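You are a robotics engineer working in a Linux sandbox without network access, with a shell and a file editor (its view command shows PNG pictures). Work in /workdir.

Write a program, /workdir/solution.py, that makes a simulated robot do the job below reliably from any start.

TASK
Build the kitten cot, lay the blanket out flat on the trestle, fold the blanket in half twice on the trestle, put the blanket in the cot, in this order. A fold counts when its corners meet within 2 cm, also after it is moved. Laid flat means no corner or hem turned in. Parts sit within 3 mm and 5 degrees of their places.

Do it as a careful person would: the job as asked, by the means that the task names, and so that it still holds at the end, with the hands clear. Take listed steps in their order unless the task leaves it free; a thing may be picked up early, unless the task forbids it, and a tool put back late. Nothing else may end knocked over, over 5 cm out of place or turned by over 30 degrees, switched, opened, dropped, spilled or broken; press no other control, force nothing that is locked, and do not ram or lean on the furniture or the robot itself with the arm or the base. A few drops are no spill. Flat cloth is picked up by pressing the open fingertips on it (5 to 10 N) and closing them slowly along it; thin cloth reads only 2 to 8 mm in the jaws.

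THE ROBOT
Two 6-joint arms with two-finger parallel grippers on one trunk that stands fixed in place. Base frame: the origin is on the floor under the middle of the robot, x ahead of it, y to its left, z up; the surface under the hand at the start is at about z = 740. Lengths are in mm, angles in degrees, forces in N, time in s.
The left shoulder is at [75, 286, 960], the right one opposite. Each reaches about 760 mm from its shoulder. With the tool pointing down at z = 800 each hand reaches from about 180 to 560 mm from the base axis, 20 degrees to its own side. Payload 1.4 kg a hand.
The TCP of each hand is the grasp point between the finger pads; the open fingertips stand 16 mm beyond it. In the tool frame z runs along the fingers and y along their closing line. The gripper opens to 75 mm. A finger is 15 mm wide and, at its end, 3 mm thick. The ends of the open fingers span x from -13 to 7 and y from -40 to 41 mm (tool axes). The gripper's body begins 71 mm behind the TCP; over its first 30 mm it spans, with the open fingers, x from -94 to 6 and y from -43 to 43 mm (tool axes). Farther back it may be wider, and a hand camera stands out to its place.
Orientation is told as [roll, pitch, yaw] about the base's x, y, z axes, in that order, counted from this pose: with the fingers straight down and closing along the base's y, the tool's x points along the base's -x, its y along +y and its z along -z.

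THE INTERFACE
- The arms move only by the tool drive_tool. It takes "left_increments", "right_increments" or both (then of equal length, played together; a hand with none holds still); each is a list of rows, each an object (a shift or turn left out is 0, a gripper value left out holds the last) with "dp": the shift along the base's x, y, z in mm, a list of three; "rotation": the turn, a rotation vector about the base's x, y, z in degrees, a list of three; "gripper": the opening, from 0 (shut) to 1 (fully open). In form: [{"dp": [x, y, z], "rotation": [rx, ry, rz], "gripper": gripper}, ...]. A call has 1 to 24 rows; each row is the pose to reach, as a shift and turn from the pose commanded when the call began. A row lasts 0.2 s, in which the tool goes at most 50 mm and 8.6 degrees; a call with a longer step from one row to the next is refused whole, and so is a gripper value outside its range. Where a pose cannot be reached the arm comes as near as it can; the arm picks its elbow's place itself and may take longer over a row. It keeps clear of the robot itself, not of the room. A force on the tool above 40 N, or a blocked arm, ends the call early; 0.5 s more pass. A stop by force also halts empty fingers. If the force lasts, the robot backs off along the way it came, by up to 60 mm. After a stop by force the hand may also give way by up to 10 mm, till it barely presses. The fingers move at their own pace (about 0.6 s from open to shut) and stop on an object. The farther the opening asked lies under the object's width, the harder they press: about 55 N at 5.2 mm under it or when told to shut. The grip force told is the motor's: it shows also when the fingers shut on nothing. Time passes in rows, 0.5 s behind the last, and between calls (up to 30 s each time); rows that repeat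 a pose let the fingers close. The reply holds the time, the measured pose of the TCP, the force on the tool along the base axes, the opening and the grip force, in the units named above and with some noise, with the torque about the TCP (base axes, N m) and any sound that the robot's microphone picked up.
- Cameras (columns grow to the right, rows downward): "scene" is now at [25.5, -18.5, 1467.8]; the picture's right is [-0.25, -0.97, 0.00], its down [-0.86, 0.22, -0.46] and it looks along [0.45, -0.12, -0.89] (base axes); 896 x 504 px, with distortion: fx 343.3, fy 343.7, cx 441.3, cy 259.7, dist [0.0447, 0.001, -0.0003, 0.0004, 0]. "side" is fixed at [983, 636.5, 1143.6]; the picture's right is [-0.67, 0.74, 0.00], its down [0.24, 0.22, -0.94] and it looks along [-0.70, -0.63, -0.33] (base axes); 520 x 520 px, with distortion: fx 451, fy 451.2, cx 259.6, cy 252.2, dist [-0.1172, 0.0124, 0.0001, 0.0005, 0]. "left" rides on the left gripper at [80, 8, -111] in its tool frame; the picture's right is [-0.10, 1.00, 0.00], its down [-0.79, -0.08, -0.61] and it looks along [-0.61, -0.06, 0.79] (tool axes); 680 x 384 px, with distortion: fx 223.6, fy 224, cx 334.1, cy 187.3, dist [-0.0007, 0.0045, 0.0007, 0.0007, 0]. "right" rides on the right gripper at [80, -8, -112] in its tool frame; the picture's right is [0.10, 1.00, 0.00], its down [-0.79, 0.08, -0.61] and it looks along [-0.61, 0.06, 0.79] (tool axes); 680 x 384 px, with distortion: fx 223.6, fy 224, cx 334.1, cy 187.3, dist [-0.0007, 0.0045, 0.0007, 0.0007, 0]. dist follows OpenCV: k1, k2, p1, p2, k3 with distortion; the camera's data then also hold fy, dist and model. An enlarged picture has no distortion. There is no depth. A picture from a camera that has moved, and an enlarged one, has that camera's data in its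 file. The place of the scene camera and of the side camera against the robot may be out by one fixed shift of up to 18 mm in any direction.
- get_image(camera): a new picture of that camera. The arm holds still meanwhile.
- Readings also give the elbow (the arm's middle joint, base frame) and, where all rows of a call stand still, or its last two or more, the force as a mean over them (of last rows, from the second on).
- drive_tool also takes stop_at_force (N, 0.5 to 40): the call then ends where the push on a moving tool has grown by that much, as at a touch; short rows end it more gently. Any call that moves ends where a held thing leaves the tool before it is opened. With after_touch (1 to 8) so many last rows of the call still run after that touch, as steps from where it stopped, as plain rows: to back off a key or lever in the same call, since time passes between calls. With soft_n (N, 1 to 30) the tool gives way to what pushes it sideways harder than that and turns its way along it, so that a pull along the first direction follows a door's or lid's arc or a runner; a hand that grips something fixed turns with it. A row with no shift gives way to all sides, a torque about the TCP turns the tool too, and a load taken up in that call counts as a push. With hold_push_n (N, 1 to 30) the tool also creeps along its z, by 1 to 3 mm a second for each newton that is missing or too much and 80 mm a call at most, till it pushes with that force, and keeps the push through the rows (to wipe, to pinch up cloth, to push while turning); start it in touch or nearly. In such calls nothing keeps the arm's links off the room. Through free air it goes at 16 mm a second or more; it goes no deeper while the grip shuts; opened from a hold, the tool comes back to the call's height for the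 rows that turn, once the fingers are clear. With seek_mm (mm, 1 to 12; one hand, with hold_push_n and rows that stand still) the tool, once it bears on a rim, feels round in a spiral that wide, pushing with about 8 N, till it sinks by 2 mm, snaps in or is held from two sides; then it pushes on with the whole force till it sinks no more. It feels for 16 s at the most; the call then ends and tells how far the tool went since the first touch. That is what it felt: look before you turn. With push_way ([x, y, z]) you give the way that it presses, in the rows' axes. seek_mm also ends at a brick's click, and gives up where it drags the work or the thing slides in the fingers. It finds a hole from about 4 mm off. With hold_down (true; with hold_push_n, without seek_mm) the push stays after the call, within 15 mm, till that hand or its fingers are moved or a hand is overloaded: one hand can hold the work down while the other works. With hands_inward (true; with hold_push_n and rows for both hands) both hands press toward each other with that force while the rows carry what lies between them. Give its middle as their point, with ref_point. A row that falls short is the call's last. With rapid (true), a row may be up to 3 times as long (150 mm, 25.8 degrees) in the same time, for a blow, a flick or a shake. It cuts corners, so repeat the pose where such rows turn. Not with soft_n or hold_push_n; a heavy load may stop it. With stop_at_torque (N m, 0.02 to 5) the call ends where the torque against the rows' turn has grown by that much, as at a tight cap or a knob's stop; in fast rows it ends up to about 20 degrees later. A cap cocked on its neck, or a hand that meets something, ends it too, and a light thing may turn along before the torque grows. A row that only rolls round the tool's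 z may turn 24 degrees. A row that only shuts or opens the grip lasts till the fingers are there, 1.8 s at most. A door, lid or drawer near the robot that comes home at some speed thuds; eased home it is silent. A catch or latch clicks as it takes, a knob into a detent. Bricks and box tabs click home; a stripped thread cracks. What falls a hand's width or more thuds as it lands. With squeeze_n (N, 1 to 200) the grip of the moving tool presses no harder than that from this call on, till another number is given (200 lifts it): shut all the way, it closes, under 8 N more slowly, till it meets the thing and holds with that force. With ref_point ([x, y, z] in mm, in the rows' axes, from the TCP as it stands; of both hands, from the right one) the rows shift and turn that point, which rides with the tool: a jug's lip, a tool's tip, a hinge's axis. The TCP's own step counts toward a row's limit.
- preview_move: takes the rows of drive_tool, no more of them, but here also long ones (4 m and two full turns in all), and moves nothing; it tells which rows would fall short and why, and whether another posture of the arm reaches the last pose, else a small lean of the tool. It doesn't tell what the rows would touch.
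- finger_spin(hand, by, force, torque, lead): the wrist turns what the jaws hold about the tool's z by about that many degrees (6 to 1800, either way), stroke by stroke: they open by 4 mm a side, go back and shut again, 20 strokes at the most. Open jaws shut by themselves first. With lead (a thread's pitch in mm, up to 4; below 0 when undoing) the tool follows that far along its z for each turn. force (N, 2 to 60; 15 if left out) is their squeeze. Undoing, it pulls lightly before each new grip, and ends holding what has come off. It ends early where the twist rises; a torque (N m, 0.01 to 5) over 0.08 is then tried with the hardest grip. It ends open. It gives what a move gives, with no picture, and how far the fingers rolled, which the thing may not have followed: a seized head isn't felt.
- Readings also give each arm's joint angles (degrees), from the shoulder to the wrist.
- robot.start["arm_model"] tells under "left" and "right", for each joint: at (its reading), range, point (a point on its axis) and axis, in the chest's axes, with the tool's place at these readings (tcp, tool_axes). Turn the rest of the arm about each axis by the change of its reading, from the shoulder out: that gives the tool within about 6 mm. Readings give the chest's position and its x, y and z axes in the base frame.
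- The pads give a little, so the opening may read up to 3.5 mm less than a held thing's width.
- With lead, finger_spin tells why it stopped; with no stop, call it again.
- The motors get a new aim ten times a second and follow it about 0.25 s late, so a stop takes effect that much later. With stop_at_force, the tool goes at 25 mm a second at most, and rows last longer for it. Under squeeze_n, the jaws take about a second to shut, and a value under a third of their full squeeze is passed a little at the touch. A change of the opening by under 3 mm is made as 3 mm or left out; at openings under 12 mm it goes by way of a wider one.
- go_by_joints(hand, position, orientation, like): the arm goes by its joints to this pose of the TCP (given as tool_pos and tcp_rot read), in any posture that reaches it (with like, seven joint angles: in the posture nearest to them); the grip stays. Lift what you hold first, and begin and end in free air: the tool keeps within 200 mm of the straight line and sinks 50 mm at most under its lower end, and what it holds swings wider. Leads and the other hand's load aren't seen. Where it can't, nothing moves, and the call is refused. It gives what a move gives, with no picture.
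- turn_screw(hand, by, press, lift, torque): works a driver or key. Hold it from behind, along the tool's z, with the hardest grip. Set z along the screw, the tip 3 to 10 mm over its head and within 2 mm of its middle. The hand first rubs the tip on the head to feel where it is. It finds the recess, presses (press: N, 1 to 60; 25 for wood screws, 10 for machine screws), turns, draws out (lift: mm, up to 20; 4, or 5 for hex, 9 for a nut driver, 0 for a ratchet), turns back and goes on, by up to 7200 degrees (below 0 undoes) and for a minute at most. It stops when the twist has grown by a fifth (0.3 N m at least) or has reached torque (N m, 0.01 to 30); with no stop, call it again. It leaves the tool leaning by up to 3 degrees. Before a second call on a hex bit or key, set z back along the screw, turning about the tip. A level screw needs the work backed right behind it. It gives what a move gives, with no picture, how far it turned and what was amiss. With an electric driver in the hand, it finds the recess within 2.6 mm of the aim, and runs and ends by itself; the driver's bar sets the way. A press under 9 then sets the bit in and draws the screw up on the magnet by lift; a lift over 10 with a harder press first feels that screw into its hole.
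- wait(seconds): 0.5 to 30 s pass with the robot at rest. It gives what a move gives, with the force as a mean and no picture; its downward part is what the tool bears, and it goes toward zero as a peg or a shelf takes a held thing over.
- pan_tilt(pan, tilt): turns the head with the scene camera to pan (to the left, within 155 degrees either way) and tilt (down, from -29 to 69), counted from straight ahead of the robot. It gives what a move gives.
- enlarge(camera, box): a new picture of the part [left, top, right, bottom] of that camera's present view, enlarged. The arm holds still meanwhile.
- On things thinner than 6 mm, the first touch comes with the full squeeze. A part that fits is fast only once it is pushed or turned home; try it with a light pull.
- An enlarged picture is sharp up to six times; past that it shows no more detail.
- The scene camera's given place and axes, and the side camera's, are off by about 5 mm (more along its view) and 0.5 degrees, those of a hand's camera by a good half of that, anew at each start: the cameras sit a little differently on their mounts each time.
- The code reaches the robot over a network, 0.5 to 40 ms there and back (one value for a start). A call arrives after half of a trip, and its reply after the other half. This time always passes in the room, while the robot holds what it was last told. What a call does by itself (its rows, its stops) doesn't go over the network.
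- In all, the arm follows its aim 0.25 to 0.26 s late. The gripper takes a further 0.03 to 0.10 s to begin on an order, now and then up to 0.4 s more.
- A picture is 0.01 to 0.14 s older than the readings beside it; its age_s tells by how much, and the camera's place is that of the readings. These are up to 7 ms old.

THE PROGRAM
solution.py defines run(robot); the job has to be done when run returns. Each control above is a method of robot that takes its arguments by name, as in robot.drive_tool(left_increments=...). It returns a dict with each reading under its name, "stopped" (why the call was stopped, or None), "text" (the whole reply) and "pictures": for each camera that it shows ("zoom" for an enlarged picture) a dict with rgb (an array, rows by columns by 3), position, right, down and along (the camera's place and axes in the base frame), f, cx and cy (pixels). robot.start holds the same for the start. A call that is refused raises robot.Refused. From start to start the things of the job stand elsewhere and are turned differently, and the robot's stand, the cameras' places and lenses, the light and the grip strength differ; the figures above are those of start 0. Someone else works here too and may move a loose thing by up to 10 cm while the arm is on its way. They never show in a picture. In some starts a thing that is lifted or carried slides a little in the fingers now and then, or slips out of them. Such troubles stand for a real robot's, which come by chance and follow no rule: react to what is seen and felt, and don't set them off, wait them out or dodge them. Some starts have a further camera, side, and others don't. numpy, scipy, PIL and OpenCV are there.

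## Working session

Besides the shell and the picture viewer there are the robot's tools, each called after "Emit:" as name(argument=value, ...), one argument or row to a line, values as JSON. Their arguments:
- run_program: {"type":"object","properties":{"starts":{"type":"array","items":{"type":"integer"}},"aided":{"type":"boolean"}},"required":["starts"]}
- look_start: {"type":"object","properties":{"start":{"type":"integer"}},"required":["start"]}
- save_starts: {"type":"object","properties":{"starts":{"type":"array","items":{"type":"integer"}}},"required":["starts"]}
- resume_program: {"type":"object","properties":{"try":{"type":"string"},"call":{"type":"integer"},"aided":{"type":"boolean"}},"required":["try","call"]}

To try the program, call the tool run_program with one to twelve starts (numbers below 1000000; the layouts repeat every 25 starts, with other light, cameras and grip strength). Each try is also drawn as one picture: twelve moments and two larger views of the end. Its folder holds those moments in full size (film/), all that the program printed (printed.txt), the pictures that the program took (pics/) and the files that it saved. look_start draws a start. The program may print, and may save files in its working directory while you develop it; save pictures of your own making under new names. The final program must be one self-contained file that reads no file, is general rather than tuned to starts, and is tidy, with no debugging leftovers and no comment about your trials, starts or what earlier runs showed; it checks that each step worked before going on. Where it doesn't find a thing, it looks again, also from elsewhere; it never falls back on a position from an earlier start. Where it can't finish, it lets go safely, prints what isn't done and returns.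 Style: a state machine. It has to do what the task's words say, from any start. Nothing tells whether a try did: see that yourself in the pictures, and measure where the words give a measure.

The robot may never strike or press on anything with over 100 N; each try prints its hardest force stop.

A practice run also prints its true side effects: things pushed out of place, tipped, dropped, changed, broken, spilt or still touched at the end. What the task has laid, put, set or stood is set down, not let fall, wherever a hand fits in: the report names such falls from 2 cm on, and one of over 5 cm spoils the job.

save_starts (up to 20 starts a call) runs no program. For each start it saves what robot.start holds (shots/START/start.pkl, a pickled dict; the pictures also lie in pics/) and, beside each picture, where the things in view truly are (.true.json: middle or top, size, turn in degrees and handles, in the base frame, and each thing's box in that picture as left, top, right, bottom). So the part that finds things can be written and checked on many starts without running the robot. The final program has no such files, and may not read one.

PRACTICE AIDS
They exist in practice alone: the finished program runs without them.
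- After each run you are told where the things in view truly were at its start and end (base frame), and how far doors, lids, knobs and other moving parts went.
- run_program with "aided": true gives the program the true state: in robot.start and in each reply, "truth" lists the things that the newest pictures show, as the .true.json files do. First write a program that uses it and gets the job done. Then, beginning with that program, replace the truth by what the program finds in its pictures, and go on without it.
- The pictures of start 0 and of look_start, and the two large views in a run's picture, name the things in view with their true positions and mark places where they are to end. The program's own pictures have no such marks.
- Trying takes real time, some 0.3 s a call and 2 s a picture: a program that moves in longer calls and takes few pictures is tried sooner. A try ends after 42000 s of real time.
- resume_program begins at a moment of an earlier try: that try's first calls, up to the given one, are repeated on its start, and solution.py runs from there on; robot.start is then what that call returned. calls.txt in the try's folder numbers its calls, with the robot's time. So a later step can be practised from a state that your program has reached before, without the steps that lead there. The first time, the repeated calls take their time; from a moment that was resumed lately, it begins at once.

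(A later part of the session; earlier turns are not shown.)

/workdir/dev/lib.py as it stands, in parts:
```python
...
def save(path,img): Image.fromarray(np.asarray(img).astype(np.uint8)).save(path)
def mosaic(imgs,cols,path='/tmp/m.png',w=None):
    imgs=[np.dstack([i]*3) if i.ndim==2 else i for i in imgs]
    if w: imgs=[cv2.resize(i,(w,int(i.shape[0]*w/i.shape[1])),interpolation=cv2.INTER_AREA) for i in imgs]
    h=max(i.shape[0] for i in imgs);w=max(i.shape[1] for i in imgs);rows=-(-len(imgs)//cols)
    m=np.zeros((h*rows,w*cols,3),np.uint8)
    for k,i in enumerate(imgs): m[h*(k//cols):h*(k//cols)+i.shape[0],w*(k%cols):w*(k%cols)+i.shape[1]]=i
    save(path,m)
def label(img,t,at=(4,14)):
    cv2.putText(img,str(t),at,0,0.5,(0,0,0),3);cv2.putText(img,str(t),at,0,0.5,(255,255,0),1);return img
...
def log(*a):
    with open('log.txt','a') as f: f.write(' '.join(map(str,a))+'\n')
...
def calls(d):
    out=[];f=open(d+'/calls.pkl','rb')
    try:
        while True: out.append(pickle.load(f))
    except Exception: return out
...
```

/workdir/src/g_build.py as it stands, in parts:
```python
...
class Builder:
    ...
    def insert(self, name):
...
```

```bash
cd /workdir && for d in runs/123_start*; do echo $d; grep -hE "FOLD[012CV]|TROUBLE|EXC" $d/log.txt | sed -E 's/, /,/g' | cut -c1-130 | uniq -w5; done
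```

```text
runs/123_start0
TROUBLE no corner of the blanket is within reach [('spread',160),('spread',396),('lay_out',388),('trade',370)]
EXC SystemError('halt') [('run',7),('whole',248),('run',50),('trace',93)]
runs/123_start1
FOLD0 [394 517 395 516] [6 1 1 7] [3 3 3 3] 1.0
FOLD1 [201 537 198 517] A [17,-6,11] B [9,-6,23]
FOLD2 [213 271 211 256] [8,-2,16] [-5,3,37] [-26,-2,44] max 34
FOLDV {'left': 'corner'}
FOLDCOT [214 285 216 271] [9,-9,46] [9,2,56] [-5,7,58] max 21
FOLD0 [394 515 385 511] [ 4  1  4 13] [12  5  3 16] 0.98
FOLD1 [196 524 193 520] A [18,5,9] B [7,-1,8]
FOLD2 [206 270 210 255] [5,-3,8] [1,6,20] [-3,-10,22] max 16
FOLDV {'left': 'edge'}
FOLDCOT [203 262 224 280] [18,-16,35] [17,-5,46] [6,-16,52] max 23
EXC SystemError('halt') [('run',7),('whole',248),('run',50),('trace',93)]
runs/123_start10
FOLD0 [394 518 391 509] [7 1 2 6] [15  3  3  3] 0.99
TROUBLE the blanket is out of reach [('fold_once',164),('fold_once',235),('fold',217),('take',156),('pinch',162),('plan',128)]
EXC SystemError('halt') [('run',7),('whole',248),('run',50),('trace',93)]
runs/123_start11
FOLD0 [396 518 393 505] [10  6  3  2] [15  3  3 13] 0.98
FOLD1 [194 528 199 522] A [13,-5,10] B [13,3,7]
FOLD2 [206 268 219 260] [10,-1,8] [-7,2,23] [-12,-1,27] max 22
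FOLDV {'left': 'edge'}
FOLDCOT [207 271 214 269] [8,-16,36] [-7,-9,49] [-13,-7,55] max 23
EXC SystemError('halt') [('run',7),('whole',248),('run',50),('trace',93)]
runs/123_start12
FOLD0 [393 518 388 506] [3 0 0 4] [10  3  3  3] 0.99
FOLD1 [196 530 197 523] A [16,-3,11] B [6,-6,7]
FOLD2 [210 270 214 260] [5,-7,7] [-16,6,17] [-16,-2,23] max 25
FOLDV {'left': 'edge'}
FOLDCOT [199 271 228 266] [11,-21,34] [-9,-12,42] [-15,-12,52] max 27
TROUBLE no long edge of the blanket was found [('spread',160),('spread',396),('lay_out',389)]
EXC SystemError('halt') [('run',7),('whole',248),('run',50),('trace',93)]
runs/123_start13
FOLD0 [398 516 395 522] [ 5  8  2 13] [ 7  8  5 20] 0.99
FOLD1 [198 524 199 520] A [15,-6,9] B [8,4,12]
FOLD2 [206 256 212 258] [5,5,10] [0,11,18] [-2,3,24] max 11
FOLDV {'left': 'corner'}
FOLDCOT [213 272 216 266] [4,-4,39] [3,-1,46] [-8,2,50] max 13
TROUBLE no corner of the blanket is within reach [('spread',160),('spread',396),('lay_out',388),('trade',370)]
FOLD0 [394 512 393 510] [4 3 3 3] [4 3 3 3] 0.99
FOLD1 [195 531 191 524] A [21,0,20] B [12,-10,23]
FOLD2 [197 274 206 257] [10,-5,15] [-9,2,22] [-11,-11,23] max 21
FOLDV {'left': 'corner'}
FOLDCOT [214 275 226 272] [17,-23,48] [9,-22,51] [1,-25,54] max 28
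EXC SystemError('halt') [('run',7),('whole',248),('run',50),('trace',93)]
runs/123_start14
FOLD0 [382 516 394 520] [11  0  0  6] [20  3  3  3] 0.98
FOLD1 [194 531 198 522] A [17,-3,18] B [12,-8,13]
FOLD2 [207 269 209 253] [7,-9,8] [4,4,12] [-15,-6,22] max 22
FOLDV {'left': 'edge'}
FOLDCOT [214 266 231 264] [15,-30,31] [13,-19,38] [-7,-14,53] max 33
FOLD0 [393 516 389 515] [9 0 2 0] [17  3  3  3] 0.99
FOLD1 [201 522 192 519] A [20,-6,25] B [15,-7,16]
FOLD2 [213 272 213 256] [12,-3,7] [7,7,14] [-8,-15,22] max 27
FOLDV {'left': 'edge'}
FOLDCOT [214 270 210 265] [8,-4,36] [6,4,42] [-11,-6,54] max 19
EXC SystemError('halt') [('run',7),('whole',248),('run',50),('trace',93)]
runs/123_start2
FOLD0 [397 515 385 511] [15  1  1 10] [21  3  3  6] 0.99
FOLD1 [203 533 200 518] A [16,-7,9] B [7,0,7]
FOLD2 [205 266 212 259] [4,-1,8] [-5,-3,32] [-18,-7,39] max 22
FOLDV {'left': 'edge'}
FOLDCOT [196 274 218 269] [11,-7,32] [9,-12,45] [-12,-9,53] max 23
FOLD0 [384 519 396 515] [9 1 2 8] [14  3  3 12] 0.98
FOLD1 [203 535 196 519] A [18,-4,9] B [13,-2,14]
FOLD2 [204 273 214 255] [12,-1,13] [-7,10,24] [-9,-1,28] max 21
FOLDV {'left': 'corner'}
FOLDCOT [206 274 226 261] [17,-11,35] [5,-5,50] [-4,-7,54] max 21
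EXC SystemError('halt') [('run',7),('whole',248),('run',50),('trace',93)]
runs/123_start24
TROUBLE a pose was out of reach [('spread',160),('spread',395),('grab',290),('pinch',173),('stay',167),('move',163),('play',123),(
FOLD0 [394 517 394 510] [11  0  0  0] [5 3 3 3] 0.99
TROUBLE the blanket is out of reach [('fold_once',164),('fold_once',235),('fold',217),('take',156),('pinch',162),('plan',128)]
FOLD0 [390 518 398 514] [1 2 2 6] [10  3  3 10] 1.0
TROUBLE stopped in row 18 (right hand): the arm was blocked (arm near the robot's body); the commanded pose is now the measured on
FOLD0 [394 518 390 510] [1 4 2 6] [12  3  3 12] 0.98
TROUBLE a pose was out of reach [('fold_once',164),('fold_once',235),('fold',217),('take',156),('pinch',166),('move',163),('play',
EXC SystemError('halt') [('run',7),('whole',248),('run',50),('trace',93)]
runs/123_start5
FOLD0 [391 515 392 511] [5 1 4 9] [3 3 3 3] 0.98
FOLD1 [196 523 198 518] A [15,-10,18] B [4,-4,11]
FOLD2 [206 263 213 262] [2,-4,10] [-3,0,21] [-14,-3,25] max 16
FOLDV {'left': 'edge'}
FOLDCOT [223 271 210 266] [5,0,37] [5,0,45] [-12,13,48] max 21
FOLD0 [394 516 400 510] [ 6  2 11  3] [12  3 15  9] 0.99
FOLD1 [194 537 196 515] A [20,5,12] B [13,-5,15]
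FOLD2 [199 271 217 258] [10,-4,12] [-94,-122,12] [-1,-14,20] max 157
FOLDV {'left': 'corner'}
FOLDCOT [238 269 217 268] [14,-14,39] [-72,-168,41] [-10,-40,45] max 182
EXC SystemError('halt') [('run',7),('whole',248),('run',50),('trace',93)]
runs/123_start7
FOLD0 [392 518 397 519] [10  2  1  4] [11  3  3 13] 1.0
FOLD1 [195 528 199 521] A [20,-4,9] B [4,-6,12]
FOLD2 [199 266 204 256] [5,-8,10] [-134,-142,13] [0,-12,20] max 195
FOLDV {'left': 'corner'}
FOLDCOT [206 254 224 226] [4,-9,35] [-147,-59,31] [0,-12,48] max 158
EXC SystemError('halt') [('run',7),('whole',248),('run',50),('trace',93)]
runs/123_start9
FOLD0 [381 515 384 513] [ 3  1 10  6] [ 3  3  3 14] 0.99
FOLD1 [195 537 195 511] A [26,1,16] B [5,-3,27]
FOLD2 [211 262 211 249] [9,0,20] [1,6,22] [-3,-14,24] max 20
FOLDV {'left': 'edge'}
FOLDCOT [217 263 221 268] [17,2,40] [6,13,45] [0,-2,51] max 17
TROUBLE no corner of the blanket is within reach [('spread',160),('spread',396),('lay_out',388),('trade',370)]
EXC SystemError('halt') [('run',7),('whole',248),('run',50),('trace',93)]
```

```bash
cd /workdir && cat dev/lays.py | head -40; for s in 0 10 11; do echo == $s; grep -hE "STATE|spot|taut|trade|misfit|blanket [01]|TROUBLE" runs/123_start$s/log.txt | sed -E 's/^\[([0-9]+) t=([0-9]+)[^]]*\]/\1:/; s/, /,/g; s/ TRUE.*\] ([0-9.]+) d.*/ T\1/; s/STATE //; s/ +/ /g' | grep -v INSPECT | cut -c1-70 | tr '\n' '|' ; echo; done
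```

```text
import sys; sys.path.insert(0,'/workdir/dev')
from lib import *
def told(r,h): return frame(Rotation.from_euler("xyz", r[h + "_tcp_rot"], True).as_matrix() @ DOWN, r[h + "_tool_pos"])
rows=[]
for d in [d for r in sys.argv[1:] for d in sorted(glob.glob(f'runs/{r}_start*'))]:
    P_=re.split(r'STATE ',open(d+'/log.txt').read()); CC={c[0]:c for c in calls(d)}
    for a,b,nx in zip(P_,P_[1:],P_[2:]):
        if a.startswith('SPREAD') and 'TROUBLE' not in a and a.count('taut')==1 and a.count('] pinched')==1:
            m=re.search(r'\[(\d+) t=.*\] laid (.*)',a); n=int(m[1]); j=job_at(d,n); c=j.cloth; n0=int(re.search(r'\[(\d+) t=.*taut',a)[1])
            cs=lambda x:(lambda C:C[np.argsort(-C[:,0])])(c.local(np.array(eval(re.search(r'TRUE (\[\[.*\]\])',x)[1]))))
            C=cs(b); mf=re.search(r'misfit \[ *(\d+)\S* +\S+ +(\d+)',b); r=CC[n0+1][3]; j.rig.reading=r
            rows.append((int(re.search(r'taut \S+ (\d+)',a)[1]),d.split('start')[1],*re.findall(r'FOLDV (.*)',a),'hem',re.search(r'\] ([\d.]+) \[arr',m[2])[1][:3],'plan',[eval(x) for x in re.findall(r'array\((\[[^]]*\])',m[2])[2:]][0][::2],'got',[c.local(tip(j.rig.pose(h))).astype(int).tolist()[::2] for h in HANDS],'far',C[:2,0].astype(int),'near',C[2:,0].astype(int),mf and mf.groups(),'OK' if nx.startswith('FOLD') else '--'))
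for r in sorted(rows,key=lambda r:r[0]): print(*r)
== 0
3: MAKE_ROOM |4: spot [463.8 -15.5 740. ] -0.00 [124.6 25.9 24.2 80.6] 20 |25: spot [457.8 -5.5 740. ] -0.00 [118.6 21.2 21.7 46.6] 15 |28: blanket 0.24 T0.22|28: SPREAD |39: blanket 0.47 T0.16|48: taut 430.00 402.67 |52: blanket 0.35 T0.21|52: trade right [ 472.4 -275.4 744. ] 0.20 4.38 |55: blanket 0.26 T0.27|65: taut 510.00 476.23 |70: blanket 0.42 T0.48|70: trade right [ 439.5 -223.8 744. ] 0.01 3.32 |81: taut 568.16 540.79 |86: blanket 0.37 T0.41|86: trade right [532.7 -61.6 744. ] 0.86 1.38 |98: taut 507.67 478.44 |103: blanket 0.40 T0.44|103: trade right [ 653.3 -157.6 744. ] 0.77 3.80 |115: taut 653.84 634.13 |120: blanket 0.27 T0.30|120: trade right [ 506.3 -129.3 744. ] 0.07 3.55 |130: taut 497.90 474.24 |135: blanket 0.15 T0.21|135: trade right [ 487.5 -194.7 744. ] 0.00 3.76 |148: taut 641.64 609.80 |153: blanket 0.17 T0.21|TROUBLE no corner of the blanket is within reach [('spread',160),('spr|159: blanket 0.26 T0.26|159: SPREAD |171: blanket 0.59 T0.32|182: taut 682.53 656.69 |187: blanket 0.45 T0.49|187: trade left [582.9 90.1 744. ] 0.78 5.40 |198: taut 529.47 488.24 |203: blanket 0.73 T0.89|207: blanket 0.94 T0.91|207: misfit [355.9 520.8 355.4 515.7] 17.38 [2.2 1. 1.7 3.5] |207: SPREAD |215: taut 504.28 471.45 |220: blanket 0.58 T0.77|220: trade right [ 444.5 -221.5 744. ] 0.00 2.69 |230: taut 522.86 496.65 |235: blanket 0.39 T0.44|235: trade left [512. 146.7 744. ] 0.95 3.88 |246: taut 549.07 521.94 |250: blanket 0.39 T0.44|250: trade right [568.7 103.8 744. ] 0.86 4.30 |253: blanket 0.55 T0.55|260: taut 390.00 359.97 |264: blanket 0.42 T0.60|264: trade left [626.5 137.2 744. ] 0.88 5.50 |268: blanket 0.53 T0.57|279: taut 645.73 611.97 |284: blanket 0.46 T0.52|284: trade left [593.8 57.5 744. ] 0.92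 4.95 |294: taut 502.89 454.07 |299: blanket 0.64 T0.80|303: blanket 0.91 T0.88|303: misfit [364.6 485.5 398.4 465.1] 24.09 [ 2.5 18.4 17.9 7.1] |303: SPREAD |311: taut 461.15 437.80 |316: blanket 0.61 T0.74|316: trade right [ 454.2 -258.5 744. ] 0.01 3.07 |327: taut 591.87 564.34 |332: blanket 0.43 T0.45|332: trade left [516.7 100.9 744. ] 0.79 3.13 |342: taut 496.33 473.24 |347: blanket 0.71 T0.85|351: blanket 0.93 T0.91|351: misfit [302.2 518.5 382.6 480.8] 48.77 [0.7 2.5 4.5 3.9] |
== 10
3: MAKE_ROOM |4: spot [436.5 -66.5 740. ] -0.21 [106.8 15.1 24.3 31.2] 20 |19: spot [436.5 -66.5 740. ] -0.21 [106.8 15.1 23.5 31.7] 20 |20: blanket 0.25 T0.23|20: SPREAD |32: blanket 0.83 T0.28|44: taut 605.05 575.20 |49: blanket 0.41 T0.46|49: trade right [ 427.2 -249.4 744. ] 0.06 4.22 |59: taut 536.43 489.23 |64: blanket 0.78 T0.82|70: blanket 0.96 T0.94|70: misfit [394.7 515. 356.3 479.1] 18.19 [3.2 1.5 3.3 1.3] |70: SPREAD |78: taut 501.87 477.89 |83: blanket 0.71 T0.89|87: blanket 1.02 T0.99|87: misfit [394.7 518. 392. 509.1] 8.41 [6. 2.4 2.4 5.8] |87: FOLD_ONCE |TROUBLE the blanket is out of reach [('fold_once',164),('fold_once',23|90: blanket 1.02 T0.99|90: misfit [395.1 518. 392.1 508.8] 8.14 [6.1 2.5 2.6 5.6] |90: FOLD_ONCE |TROUBLE the blanket is out of reach [('fold_once',164),('fold_once',23|93: blanket 1.02 T0.99|93: SPREAD |101: taut 504.36 480.57 |106: blanket 0.63 T0.79|110: blanket 0.83 T0.81|110: misfit [325.3 519.5 311.9 521.5] 12.90 [1.7 1.8 0.6 8.7] |110: SPREAD |118: taut 505.81 477.66 |123: blanket 0.67 T0.84|127: blanket 0.86 T0.84|127: misfit [330.9 517.3 331.3 516.6] 7.87 [4.3 2.6 2.9 1.9] |127: SPREAD |135: taut 507.04 484.12 |140: blanket 0.69 T0.85|144: blanket 0.94 T0.91|144: misfit [366.7 524.1 362.2 515.9] 9.74 [ 4.8 3.7 1.4 10.2] |144: SPREAD |152: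 taut 508.35 480.48 |157: blanket 0.69 T0.85|161: blanket 0.90 T0.88|161: misfit [358.1 519.3 337. 513.5] 12.56 [4.1 3.7 3.1 1.7] |161: SPREAD |169: taut 507.64 484.87 |174: blanket 0.67 T0.83|178: blanket 0.94 T0.91|178: misfit [361.1 521.5 359.2 520.9] 9.45 [ 8.3 2.5 2.2 13.7] |178: SPREAD |186: taut 510.78 481.64 |191: blanket 0.68 T0.83|195: blanket 0.90 T0.87|195: misfit [344.9 518. 337.7 521.9] 8.65 [5. 1.8 3.3 3.5] |195: SPREAD |204: taut 547.05 503.43 |209: blanket 0.77 T0.90|213: blanket 0.95 T0.91|213: misfit [371.9 523.8 357.8 520.5] 8.83 [ 4.7 2.2 2.9 12.9] |213: SPREAD |222: taut 550.55 502.35 |227: blanket 0.74 T0.87|231: blanket 0.90 T0.89|231: misfit [350.1 516.2 340.3 519. ] 8.34 [4.7 3.7 2.7 3.4] |231: SPREAD |240: taut 543.50 496.45 |245: blanket 0.67 T0.83|249: blanket 0.94 T0.93|249: misfit [357.1 520.5 360.3 520.4] 11.29 [ 7.5 0.3 2.3 10.2] |249: SPREAD |257: taut 505.52 478.03 |262: blanket 0.68 T0.84|266: blanket 0.86 T0.85|266: misfit [339.3 518.9 330.4 511. ] 14.72 [5.9 3.1 4.6 0.2] |266: SPREAD |274: taut 503.62 479.66 |279: blanket 0.70 T0.86|283: blanket 0.93 T0.91|283: misfit [346.6 524. 375.5 512.3] 7.84 [ 1.2 3.6 2.2 11.6] |283: SPREAD |291: taut 506.55 480.39 |296: blanket 0.69 T0.86|300: blanket 0.90 T0.88|300: misfit [339.6 520.4 348.6 520.3] 12.11 [ 5.1 3.7 17.1 1.2] |300: SPREAD |308: taut 503.46 479.97 |313: blanket 0.64 T0.80|317: blanket 0.95 T0.91|317: misfit [359.5 523.2 374.7 514.8] 6.86 [ 1.7 2.4 1.8 10.1] |317: SPREAD |325: taut 508.64 481.60 |330: blanket 0.70 T0.87|334: blanket 0.93 T0.91|334: misfit [342.2 519.8 366.6 520.3] 12.05 [ 1.7 3.3 17.9 3.1] |
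== 11
3: MAKE_ROOM |4: spot [458.9 -22.3 740. ] 0.60 [ 30.9 33.5 118.7 170.4] 60 |10: spot [458.9 -22.3 740. ] 0.60 [30.9 33.5 63. 70.4] 60 |11: blanket 0.22 T0.20|11: SPREAD |24: blanket 0.41 T0.20|36: taut 625.13 593.99 |41: blanket 0.48 T0.56|41: trade right [ 619.6 -125.3 744. ] 0.85 5.50 |51: blanket 0.58 T0.60|58: taut 507.43 479.32 |63: blanket 0.83 T0.91|67: blanket 0.97 T0.95|67: misfit [398.7 517.2 371.2 479.4] 15.14 [ 7.8 19. 4.9 2.9] |67: SPREAD |75: taut 494.15 465.76 |80: blanket 0.69 T0.89|84: blanket 1.01 T0.98|84: misfit [396.2 518.7 393.4 505.9] 12.77 [8.5 5. 2.7 4.2] |84: FOLD_ONCE |93: blanket 0.88 T0.98|95: blanket 0.58 T0.68|105: blanket 0.53 T0.52|105: misfit [194.8 528.2 199.2 522.9] 6.69 [4.5 3. 1.7 3.8] |107: FOLD_TWICE |116: blanket 0.10 T0.50|120: blanket 0.49 T0.36|130: blanket 0.28 T0.26|130: misfit [206.6 268.1 219.7 260.5] 10.03 [ 1.8 10.4 9. 5.5] |131: DRAW_COT_NEAR |136: blanket 0.28 T0.26|136: misfit [201.8 264.4 215.9 261.7] 5.88 [3.1 6.8 5.8 6.5] |137: DRAW_COT_NEAR |159: blanket 0.28 T0.26|159: misfit [201.5 265.1 215.9 261.3] 5.69 [3.1 6.6 6.1 6.2] |159: TUCK_IN |186: blanket 0.29 T0.26|187: CHECK_BED |188: blanket 0.29 T0.26|189: TIDY_UP |191: blanket 0.29 T0.26|191: MAKE_ROOM |192: spot [458.9 -22.3 740. ] 0.60 [ 30.9 33.5 118.7 170.4] 60 |213: spot [458.9 -22.3 740. ] 0.60 [30.9 33.5 63. 66. ] 60 |216: blanket 0.20 T0.26|216: SPREAD |228: blanket 0.44 T0.22|237: taut 482.34 459.49 |242: blanket 0.43 T0.60|242: trade right [ 618.1 -210.2 744. ] 0.87 3.73 |253: taut 600.09 563.70 |258: blanket 0.30 T0.34|258: trade right [ 536.6 -126.5 744. ] 0.51 3.13 |270: taut 539.11 513.73 |275: blanket 0.23 T0.26|275: trade left [482.5 -87.1 744. ] 0.24 0.11 |283: taut 350.00 310.62 |287: blanket 0.40 T0.56|287: trade left [639.8 192.6 744. ]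 0.19 4.32 |291: blanket 0.56 T0.54|302: taut 677.29 652.99 |307: blanket 0.47 T0.51|307: trade left [620.7 80.9 744. ] 0.94 5.50 |317: taut 550.73 513.40 |322: blanket 0.71 T0.77|326: blanket 0.87 T0.85|
```

```bash
cd /workdir && python3 dev/lays.py 123 2>&1 | sort -k2,2n -s | cut -c1-170; cat dev/flats.py; rm -f /tmp/m.png
```

```text
471 1 hem 235 plan [199, 417] got [[79, 413], [79, 409]] far [181 146] near [-193 -206] ('371', '390') --
472 1 hem 235 plan [199, 417] got [[75, 410], [79, 411]] far [165 141] near [-152 -159] ('331', '350') --
474 1 hem 235 plan [199, 419] got [[78, 413], [79, 411]] far [182 178] near [-211 -217] ('394', '395') OK
492 1 hem 235 plan [199, 427] got [[79, 421], [80, 423]] far [174 118] near [-176 -199] ('357', '373') --
472 2 hem 255 plan [219, 418] got [[98, 413], [100, 413]] far [199 196] near [-188 -193] ('397', '386') OK
480 2 hem 255 plan [219, 421] got [[97, 416], [96, 415]] far [209 190] near [-184 -194] ('384', '396') OK
489 2 hem 255 plan [219, 426] got [[99, 420], [98, 421]] far [155 132] near [-164 -165] ('339', '346') --
495 2 hem 255 plan [220, 429] got [[98, 423], [98, 423]] far [139 132] near [-185 -191] ('360', '359') --
475 5 hem 255 plan [220, 419] got [[97, 411], [100, 412]] far [200 162] near [-189 -228] ('394', '400') OK
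465 7 hem 250 plan [215, 414] got [[93, 407], [92, 407]] far [214 168] near [-180 -220] ('392', '397') OK
477 10 hem 215 plan [180, 420] got [[54, 414], [57, 415]] far [197 163] near [-192 -227] ('394', '392') OK
477 10 hem 215 plan [180, 420] got [[57, 417], [56, 414]] far [171 161] near [-117 -123] ('330', '331') --
478 10 hem 215 plan [180, 420] got [[57, 415], [58, 415]] far [159 153] near [-127 -139] ('339', '330') --
479 10 hem 215 plan [180, 421] got [[58, 413], [57, 417]] far [152 121] near [-182 -193] ('346', '375') --
479 10 hem 215 plan [180, 421] got [[59, 418], [57, 416]] far [122 120] near [-206 -219] ('359', '374') --
480 10 hem 215 plan [180, 421] got [[56, 417], [57, 415]] far [126 100] near [-135 -136] ('325', '311') --
480 10 hem 215 plan [180, 421] got [[57, 415], [56, 415]] far [175 154] near [-148 -149] ('358', '337') --
480 10 hem 215 plan [179, 421] got [[57, 416], [57, 418]] far [162 152] near [-127 -150] ('339', '348') --
481 10 hem 215 plan [179, 422] got [[57, 417], [58, 417]] far [168 152] near [-124 -149] ('344', '337') --
484 10 hem 215 plan [180, 423] got [[58, 419], [58, 418]] far [140 139] near [-183 -196] ('366', '362') --
484 10 hem 215 plan [180, 423] got [[60, 420], [58, 417]] far [129 117] near [-186 -206] ('361', '359') --
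496 10 hem 215 plan [180, 429] got [[54, 424], [56, 424]] far [121 114] near [-200 -208] ('357', '360') --
502 10 hem 215 plan [180, 432] got [[56, 429], [57, 427]] far [173 161] near [-140 -146] ('350', '340') --
503 10 hem 215 plan [180, 432] got [[57, 425], [58, 426]] far [174 139] near [-174 -179] ('371', '357') --
465 11 hem 255 plan [219, 414] got [[99, 408], [97, 410]] far [217 180] near [-173 -208] ('396', '393') OK
490 12 hem 240 plan [204, 426] got [[84, 420], [83, 421]] far [197 177] near [-191 -214] ('393', '388') OK
491 12 hem 240 plan [205, 426] got [[83, 422], [84, 419]] far [183 157] near [-190 -206] ('367', '390') --
474 13 hem 235 plan [199, 418] got [[76, 411], [79, 411]] far [196 186] near [-195 -204] ('398', '395') OK
487 13 hem 235 plan [199, 425] got [[80, 419], [79, 415]] far [214 142] near [-175 -182] ('354', '401') --
503 13 hem 235 plan [200, 433] got [[79, 427], [80, 428]] far [182 161] near [-209 -231] ('394', '393') OK
479 14 hem 215 plan [179, 421] got [[56, 418], [60, 409]] far [203 196] near [-181 -191] ('382', '394') OK
482 14 hem 215 plan [180, 422] got [[56, 419], [56, 414]] far [158 142] near [-180 -204] ('377', '357') --
465 24 hem 205 plan [170, 414] got [[46, 412], [50, 407]] far [167 136] near [-205 -225] ('366', '387') --
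466 24 hem 205 plan [170, 414] got [[46, 411], [48, 407]] far [174 158] near [-212 -235] ('391', '377') --
466 24 hem 205 plan [170, 414] got [[46, 412], [44, 406]] far [183 171] near [-204 -221] ('394', '394') OK
469 24 hem 205 plan [170, 416] got [[48, 413], [49, 408]] far [210 160] near [-182 -182] ('396', '376') --
470 24 hem 205 plan [170, 416] got [[46, 414], [51, 409]] far [162 154] near [-198 -208] ('382', '380') --
473 24 hem 205 plan [170, 418] got [[46, 417], [50, 410]] far [163 159] near [-195 -199] ('379', '376') --
474 24 hem 205 plan [170, 418] got [[46, 416], [51, 412]] far [184 182] near [-188 -210] ('397', '375') --
477 24 hem 205 plan [170, 420] got [[48, 418], [49, 412]] far [193 110] near [-127 -153] ('364', '316') --
482 24 hem 205 plan [170, 422] got [[48, 418], [44, 412]] far [202 181] near [-189 -202] ('394', '390') OK
485 24 hem 205 plan [169, 424] got [[47, 419], [50, 418]] far [187 132] near [-185 -206] ('394', '358') --
485 24 hem 205 plan [170, 424] got [[46, 418], [44, 414]] far [194 190] near [-194 -202] ('391', '398') OK
# pictures of the blanket after each finished spread round that was rejected
import sys; sys.path.insert(0,'/workdir/dev')
from lib import *
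ims=[]
for d in sorted(glob.glob(f'runs/{sys.argv[1]}_start*'),key=lambda d:int(d.split('start')[1])):
    P_=re.split(r'STATE ',open(d+'/log.txt').read())
    for a,b,c in zip(P_,P_[1:],P_[2:]):
        if a.startswith('SPREAD') and 'TROUBLE' not in a and c.startswith('SPREAD') and (a.count('taut')==1 and a.count('] pinched')==1)==(sys.argv[2]=='e'):
            i=np.array(Image.open(d+'/'+re.search(r'd\d+_blanket.jpg',b)[0])); ims.append(label(cv2.resize(i,(330,i.shape[0]*330//i.shape[1]),interpolation=cv2.INTER_AREA),d.split('start')[1]+' '+re.findall(r'taut \S+ (\d+)',a)[-1]))
mosaic(ims,5)
```

```bash
cd /workdir && python3 dev/lays.py 122 2>&1 | python3 -c "
import sys,re,collections,numpy as np
D=collections.defaultdict(list)
for l in sys.stdin:
    k=re.search(r'\{.*\}',l)
    if not k: continue
    hem=float(re.search(r'hem (\d+)',l)[1]); far=[int(x) for x in re.search(r'far \[ *(-?\d+) +(-?\d+)',l).groups()]; near=[int(x) for x in re.search(r'near \[ *(-?\d+) +(-?\d+)',l).groups()]
    D[k[0]].append((l.strip().endswith('OK'),hem,np.mean(far)-hem,np.mean(far)-np.mean(near), int(re.search(r'plan \[(\d+)',l)[1])-hem))
for k,v in sorted(D.items()): print(k,len(v),np.mean(v,0).round(2),np.std(v,0).round(0))
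"; python3 dev/flats.py 123 e; python3 - <<'E'
from PIL import Image
i=Image.open('/tmp/m.png'); print(i.size); i.crop((0,0,i.width,min(i.height,1050))).save('/tmp/m.png')
E
```

```text
(1650, 1116)
```

View /tmp/m.png

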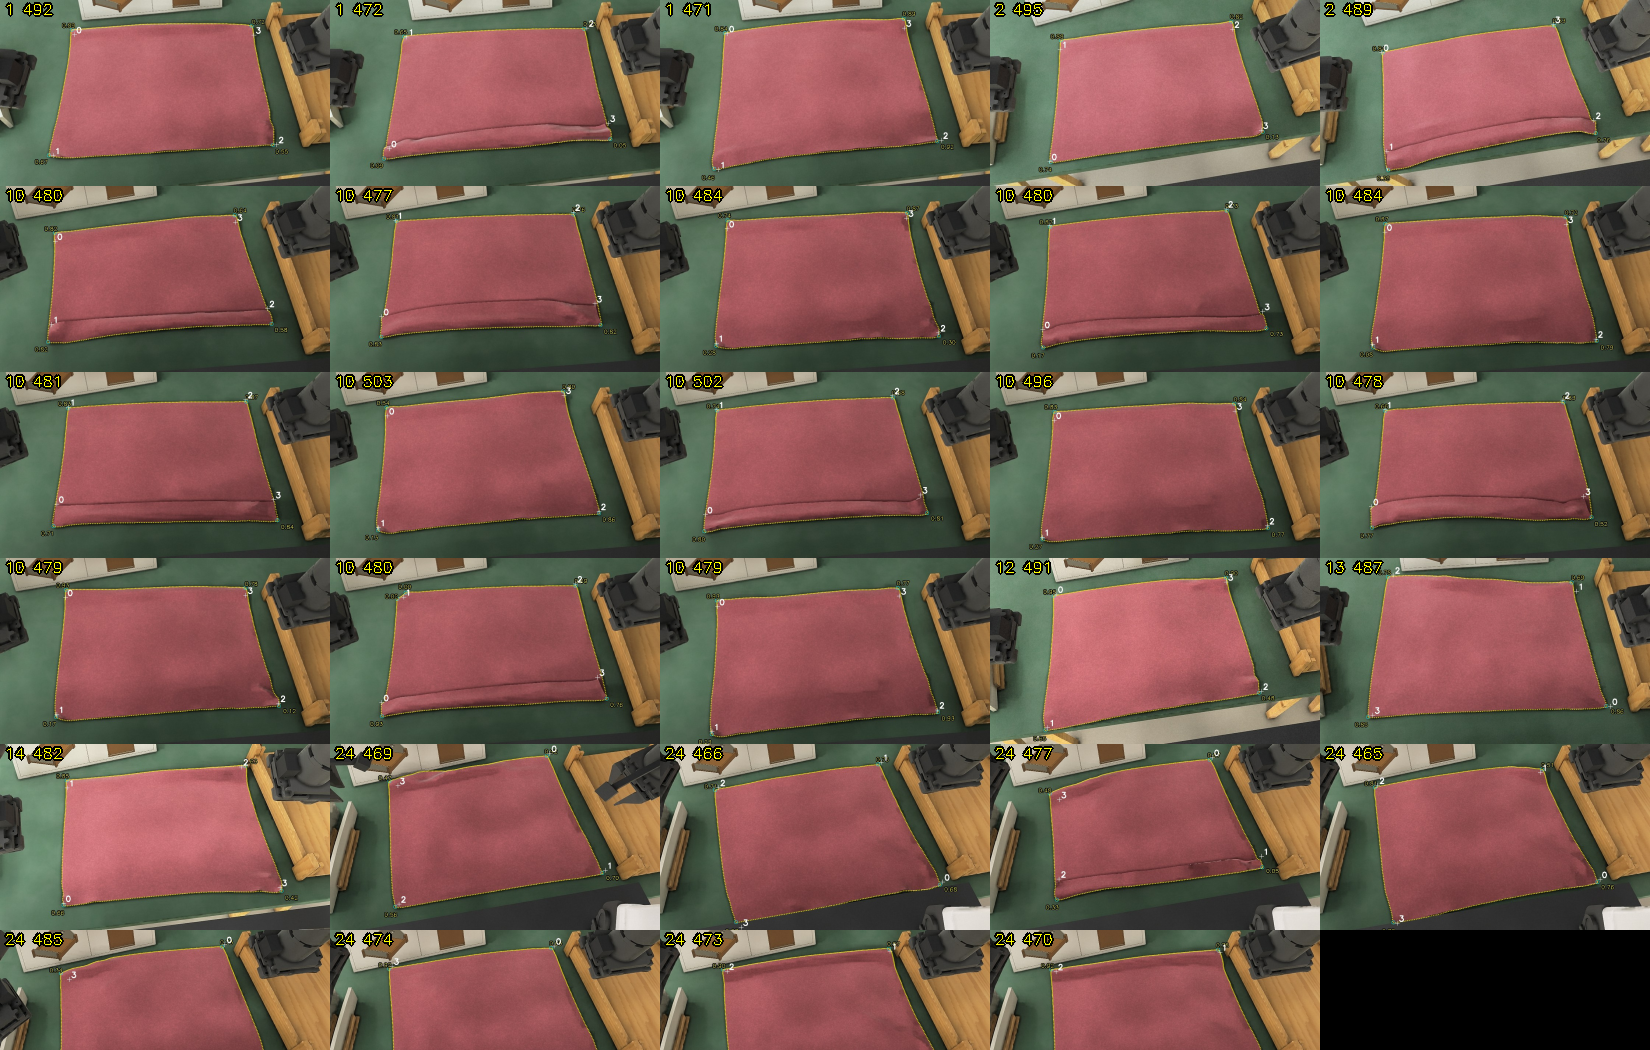

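```bash
cd /workdir && cat dev/sol_lay.py; ls runs | grep 122_ | tr '\n' ' '; grep -h "LAY" runs/122_start*/log.txt | head -3; diff <(grep -A16 "def lay(self" runs/122_start0/src.txt 2>/dev/null || grep -A16 "def lay(self" $(ls runs/122_start*/src.txt | head -1)) <(grep -A16 "def lay(self" src/h_cloth.py)
```

```text
import sys; sys.path.insert(0,'/workdir/dev')
from lib import *
@guard
def run(robot):
    VERBOSE[0]=False; CAP[0]=240; let_go=Cloth.let_go
    def repeat(c,strokes):
        if len(strokes)<2 or sys._getframe(1).f_code.co_name!='lay_out': return let_go(c,strokes)
        while robot.t<330:
            vary({'swing,touch':[(160,1.0),(160,1.15),(160,1.3),(220,1.15),(110,1.15)],'mu':[0.12,0.25]})
            span=c.stretch(); hanging=np.interp(span,(400,440,520,620),(500,352,391,320)); hem=SHORT/2+c.run_up+5
            c.lay(hem,min(span+P['tension'],LONG+20),hanging); o=c.look(); L=c.local(o.points); C=c.local(np.array(robot.T['blanket']['own_corners'],float)); C=C[np.argsort(-C[:,0])[:2]]; C=C[np.argsort(C[:,1])]
            log('LAY',json.dumps(dict(swing=P['swing'],touch=P['touch'],mu=P['mu'],span=int(span),hem=int(hem),C=C.astype(int).tolist(),far=[int(L[abs(L[:,1]-y)<25,0].max()) for y in (-215,-110,0,110,215)],near=int(c.local(tip(c.rig.pose('left')))[0]),n=robot.n)))
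        raise SystemExit
    Cloth.let_go=repeat
    try: whole(robot,'MAKE_ROOM')
    except SystemExit: log('END')
122_start0 122_start104 122_start116 122_start117 122_start118 122_start119 122_start12 122_start121 122_start13 122_start15 122_start2 122_start7 LAY {"swing": 160, "touch": 1.3, "mu": 0.25, "span": 512, "hem": 220, "C": [[41, -289, 3], [125, 216, 3]], "far": [64, 83, 104, 120, 129], "near": -163, "n": 109}
LAY {"swing": 160, "touch": 1.3, "mu": 0.12, "span": 523, "hem": 220, "C": [[54, -285, 3], [119, 202, 3]], "far": [63, 65, 83, 110, 123], "near": -162, "n": 116}
LAY {"swing": 110, "touch": 1.15, "mu": 0.12, "span": 531, "hem": 220, "C": [[98, -308, 10], [197, 195, 3]], "far": [133, 157, 176, 194, 202], "near": -154, "n": 123}
3c3,4
<         rig, near, peak = self.rig, 14 - SHORT / 2, hem - 0.4 * P["swing"]
---
>         rig, peak = self.rig, hem - 35
>         near = max(14 - SHORT / 2, 80 - self.scene.body.distance(self.at(0, 0, 120)))
17d17
<     def lower(self, paths, yielding):
```

```bash
cd /workdir && python3 - <<'E'
import glob,json,collections,numpy as np
D=collections.defaultdict(list)
for f in glob.glob('runs/122_start*/log.txt'):
    for l in open(f):
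        if l.startswith('LAY'):
            d=json.loads(l[4:]); 
            if abs(d['C'][0][1]-d['C'][1][1])<480: continue
            D[d['swing'],d['touch']].append((d['span'],f.split('start')[1].split('/')[0],d['mu'],d['C'][0][0]-d['hem'],d['far'][0]-d['hem'],d['C'][1][0]-d['hem'],d['far'][4]-d['hem'],d['far'][2]-d['near']))
for k,v in sorted(D.items()):
    print(k)
    if k[1]<1.2 and k[0]<200:
        for r in sorted(v): print('  ',*r)
E
grep -n "STRETCH" -r src/ | head; sed -n '/def play/,/def settle/p' src/d_rig.py | head -120
```

```text
(110, 1.15)
   501 104 0.12 -28 -30 -30 -30 350
   509 118 0.12 -35 -35 -99 -84 325
   512 117 0.12 -51 -55 -9 -15 320
   513 116 0.25 -95 -81 -36 -36 346
   518 121 0.12 -59 -65 -121 -112 308
   518 13 0.25 -14 -15 -112 -87 329
   520 2 0.25 -38 -42 -58 -52 357
   521 12 0.12 -31 -36 -99 -81 340
   521 121 0.25 -45 -51 -120 -108 314
   521 13 0.12 -11 -12 -108 -85 325
   524 2 0.25 -34 -38 -56 -50 357
   526 7 0.12 -62 -62 -140 -117 319
   527 2 0.12 -25 -30 -49 -42 358
   531 0 0.12 -122 -87 -23 -18 330
   531 12 0.12 -26 -31 -97 -79 338
   532 2 0.12 -33 -36 -48 -42 353
   534 12 0.25 -29 -34 -96 -79 337
   536 116 0.25 -85 -75 -39 -40 338
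   536 117 0.12 -48 -50 -13 -19 314
   537 121 0.12 -40 -44 -60 -60 336
   539 0 0.25 -116 -81 -27 -22 334
   539 12 0.25 -26 -31 -82 -70 340
   541 0 0.25 -110 -77 -26 -21 336
   541 12 0.25 -27 -31 -85 -71 340
   543 0 0.12 -105 -72 -21 -17 337
   547 117 0.12 -24 -30 -12 -18 335
(160, 1.0)
   486 15 0.25 -65 -65 -64 -65 347
   490 15 0.12 -65 -65 -66 -67 344
   494 121 0.25 -34 -39 -137 -119 333
   495 15 0.25 -63 -63 -59 -62 344
   499 116 0.12 -127 -107 -49 -52 320
   499 15 0.12 -67 -66 -61 -63 344
   509 2 0.25 -43 -46 -65 -58 360
   510 7 0.25 -66 -66 -149 -122 316
   512 118 0.25 -41 -38 -57 -49 334
   515 104 0.12 -38 -40 -33 -34 345
   518 116 0.12 -99 -82 -32 -34 340
   518 118 0.25 -35 -34 -55 -47 335
   521 104 0.25 -18 -23 -33 -31 353
   522 117 0.25 -56 -59 -15 -23 314
   526 12 0.12 -31 -36 -92 -77 340
   532 104 0.25 -17 -21 -32 -30 353
   536 7 0.12 -60 -60 -136 -112 320
   541 117 0.12 -24 -29 -5 -11 336
(160, 1.15)
   496 7 0.25 -62 -63 -166 -135 317
   501 13 0.25 -28 -33 -156 -120 328
   503 121 0.25 -45 -51 -130 -118 318
   504 15 0.25 -64 -63 -55 -58 340
   505 116 0.25 -121 -110 -63 -64 315
   506 104 0.12 -36 -39 -42 -42 347
   507 12 0.25 -29 -34 -108 -90 342
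   507 15 0.25 -64 -62 -48 -52 342
   508 118 0.25 -49 -46 -53 -50 325
   521 15 0.12 -68 -66 -50 -54 335
   524 116 0.25 -111 -102 -66 -67 317
   525 13 0.25 -41 -43 -142 -125 303
   526 104 0.25 -26 -30 -42 -41 346
   526 121 0.12 -67 -73 -127 -121 303
   530 104 0.25 -22 -26 -39 -36 349
   531 116 0.25 -106 -96 -63 -63 321
   532 7 0.25 -64 -65 -149 -131 312
   534 104 0.25 -20 -25 -39 -37 349
   535 121 0.12 -68 -69 -75 -76 321
   538 12 0.25 -41 -46 -91 -85 331
   540 12 0.12 -37 -42 -95 -86 330
   541 121 0.25 -43 -48 -66 -65 336
   545 117 0.25 -67 -222 -31 -40 305
   545 117 0.25 -67 -220 -35 -43 303
   546 117 0.25 -62 -65 -29 -37 305
   546 13 0.12 -28 -31 -107 -82 329
(160, 1.3)
(220, 1.15)
src/d_rig.py:5:STRETCH = 8
src/d_rig.py:111:        marks = spent[STRETCH::STRETCH] if timed else spent[-1] * np.cumsum(speeds) / speeds.sum()
src/d_rig.py:251:def dense(poses, steps=STRETCH):
    def play(self, paths, grips=None, pace=1.0, bias=None, rows=1, more=False, timed=False, **options):
        """Plays joint paths of equal length together, easing in and out.

        grips gives a hand's opening, or its openings spread over the move; bias the joint angles
        by which the command is to lie past the path's end. With more, the move goes out with the next one.
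        With timed, each stretch of the paths takes one row.
        """
        bias = {hand: (bias or {}).get(hand, self.bias[hand]) for hand in paths}
        motor, effort = {}, 1e-6
        for hand, path in paths.items():
            aims = solve_arm(hand, self.calibration[hand].told(path))[0]
            first = solve_arm(hand, self.command[hand])[0] - aims[0]
            motor[hand] = np.clip(aims + np.linspace(first, bias[hand], len(path)), *MOTOR_RANGE[hand].T)
            poses = tool_pose(hand, motor[hand])
            turns = Rotation.from_matrix(poses[1:, :3, :3] @ poses[:-1, :3, :3].swapaxes(1, 2)).magnitude()
            effort = np.maximum.reduce([effort + 0 * turns, np.degrees(turns) / self.ROW_DEGREES,
                                        norm(np.diff(poses[:, :3, 3], axis=0)) / self.ROW_MM / pace,
                                        np.abs(np.diff(motor[hand], axis=0)).max(1) / 12.0])
        spent = np.r_[0, np.cumsum(effort)]
        rows = max(rows, int(np.ceil(spent[-1] + min(2.0, 1.5 * np.sqrt(spent[-1])))))
        speeds = np.minimum(np.minimum(np.arange(1, rows + 1), np.arange(rows, 0, -1)), 3)
        while spent[-1] * speeds.max() / speeds.sum() > 1:
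            speeds = np.insert(speeds, len(speeds) // 2, speeds.max())
        marks = spent[STRETCH::STRETCH] if timed else spent[-1] * np.cumsum(speeds) / speeds.sum()
        rows = [{} for _ in marks]
        for hand, path in paths.items():
            track = tool_pose(hand, np.stack([np.interp(marks, spent, q) for q in motor[hand].T], 1))
            grip = np.ravel((grips or {}).get(hand, self.opening[hand]))
            openings = np.interp(np.linspace(0, 1, len(marks) + 1)[1:], np.linspace(0, 1, len(grip)), grip)
            for row, pose, opening in zip(rows, track, openings):
                row[hand] = pose, opening
            self.command[hand], self.opening[hand] = rows[-1][hand]
            self.goal[hand], self.bias[hand] = tool_pose(hand, path[-1]), bias[hand]
        self.queue += rows
        while self.queue and not more:
            self._send(options)

    def _send(self, options):
        rows, self.queue = self.queue[:self.ROWS], self.queue[self.ROWS:]
        hands = [hand for hand in HANDS if any(hand in row for row in rows)]
        increments = {}
        for hand in hands:
            start, step = self.sent[hand], {"dp": [0, 0, 0]}
            for row in rows:
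                if hand in row:
                    pose, opening = row[hand]
                    step = {"dp": (pose[:3, 3] - start[:3, 3]).round(3).tolist(),
                            "rotation": turn_vector(pose[:3, :3] @ start[:3, :3].T).round(3).tolist(),
                            "gripper": float(np.clip(opening / 75.0, 0, 1))}
                    self.sent[hand] = pose
                increments.setdefault(hand + "_increments", []).append(step)
        try:
            self.reading = self.robot.drive_tool(**increments, **options)
            stop = self.reading["stopped"]
        except self.robot.Refused as refusal:
            stop = "a move was refused: %s" % refusal
        if stop or "out of reach" in self.reading["text"]:
            self.queue = []
            for hand in HANDS:
                self.stand(hand)
            raise Stopped(stop or "a pose was out of reach")

    def stand(self, hand):
        """Commands a hand to where it is, so that its command is known again after a stop."""
        pose, reading = self.told(hand), self.reading
        with contextlib.suppress(self.robot.Refused):
            self.reading = self.robot.go_by_joints(hand=hand, position=reading[hand + "_tool_pos"],
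                                                   orientation=reading[hand + "_tcp_rot"], like=reading[hand + "_joint angles"])
        trace("stand", hand, self.reading is not reading, apart(pose, self.told(hand)))
        self.sent[hand] = self.command[hand] = pose
        self.goal[hand], self.bias[hand] = tool_pose(hand, self.calibration[hand].joints(pose)), np.zeros(6)
        self.opening[hand] = self.gap(hand) * (self.reading[hand + "_grasp_force"] < 10)

    def move(self, goals, grips=None, **options):
        """Moves hands in straight lines, each to a pose or through equally many poses."""
        self.play({hand: solve_arm(hand, dense([self.goal[hand], *np.reshape(goal, (-1, 4, 4))]))[0]
                   for hand, goal in goals.items()}, grips, **options)

    def stay(self, hands, grips=None, **options):
        self.move({hand: self.goal[hand] for hand in hands}, grips, **options)

    def sag(self, hands, share=1.0):
        """The bias that takes out what leaves the hands off their goals."""
        return {hand: np.clip(self.bias[hand] + share * (self.posture(hand) - self.joints(hand)),
                              -MOST_BIAS, MOST_BIAS) for hand in hands}

    def settle(self, hands, tolerance=2.0, rounds=3):
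```

```bash
cd /workdir && cat > dev/curl.py <<'E'
import sys; sys.path.insert(0,'/workdir/dev')
from lib import *
for d in sys.argv[1:]:
    d='runs/'+d; CC={c[0]:c for c in calls(d)}; T=open(d+'/log.txt').read()
    for m in re.finditer(r'\[(\d+) t=.*taut \S+ (\d+)',T):
        n=int(m[1]); out=[]
        for k in (n,n+1,n+2):
            r=CC[k][3]; b=[o for o in r.get('truth',[]) if o['name']=='blanket']
            if not b: out.append('-'); continue
            C=np.array(b[0]['own_corners']); C=C[np.argsort(C[:,2])]; x=(r['left_tool_pos'][0]+r['right_tool_pos'][0])/2
            out.append(((C[:2,0]-x).astype(int).tolist(),(C[:2,2]-740).astype(int).tolist()))
        print(n,m[2],*out)
E
python3 dev/curl.py 123_start10 | head -8; ls runs/123_start10/film | head -20; ls runs/123_start10/pics | grep -c side
```

```text
44 575 ([-14, 38], [128, 261]) ([-56, 23], [102, 218]) ([-55, 23], [102, 218])
59 489 ([28, -52], [39, 142]) ([42, -15], [48, 134]) ([33, -17], [50, 137])
78 477 ([-17, -25], [48, 70]) ([0, -7], [42, 75]) ([12, 11], [47, 77])
101 480 ([-20, -34], [54, 68]) ([-19, -17], [54, 65]) ([-15, -10], [57, 65])
118 477 ([-17, -42], [89, 97]) ([-17, -34], [86, 95]) ([-13, -22], [86, 94])
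135 484 ([-31, -2], [52, 55]) ([-21, -22], [56, 59]) ([-10, -15], [56, 60])
152 480 ([6, -55], [74, 105]) ([-11, -4], [76, 99]) ([-3, 3], [77, 101])
169 484 ([-20, -27], [57, 59]) ([-26, -36], [60, 63]) ([-34, -19], [60, 60])
00_0s.png
01_21s.png
02_57s.png
03_78s.png
04_103s.png
05_151s.png
06_192s.png
07_278s.png
08_349s.png
09_432s.png
10_595s.png
11_653s.png
2
```

```bash
cd /workdir && python3 - <<'E'
import sys; sys.path.insert(0,'/workdir/dev')
from lib import *
ims=[]
for d in sorted(glob.glob('runs/123_start*')):
    CC=calls(d); T=open(d+'/log.txt').read(); t={c[0]:c[3].get('t') for c in CC}
    for m in re.finditer(r'\[(\d+) t=.*taut \S+ (\d+)',T):
        n=int(m[1])
        if not 455<int(m[2])<510: continue
        for f in glob.glob(d+'/film/*s.png'):
            s=int(re.search(r'_(\d+)s',f)[1])
            if t[n-2]<s<t[n+2]-1: print(f,t[n],t[n+1],t[n+2],m[2]); ims.append(label(np.array(Image.open(f).convert('RGB')),f))
print(ims[0].shape)
mosaic(ims[:6],3,w=560)
E
```

```text
Traceback (most recent call last):
  File "<stdin>", line 11, in <module>
TypeError: '<' not supported between instances of 'NoneType' and 'int'
```

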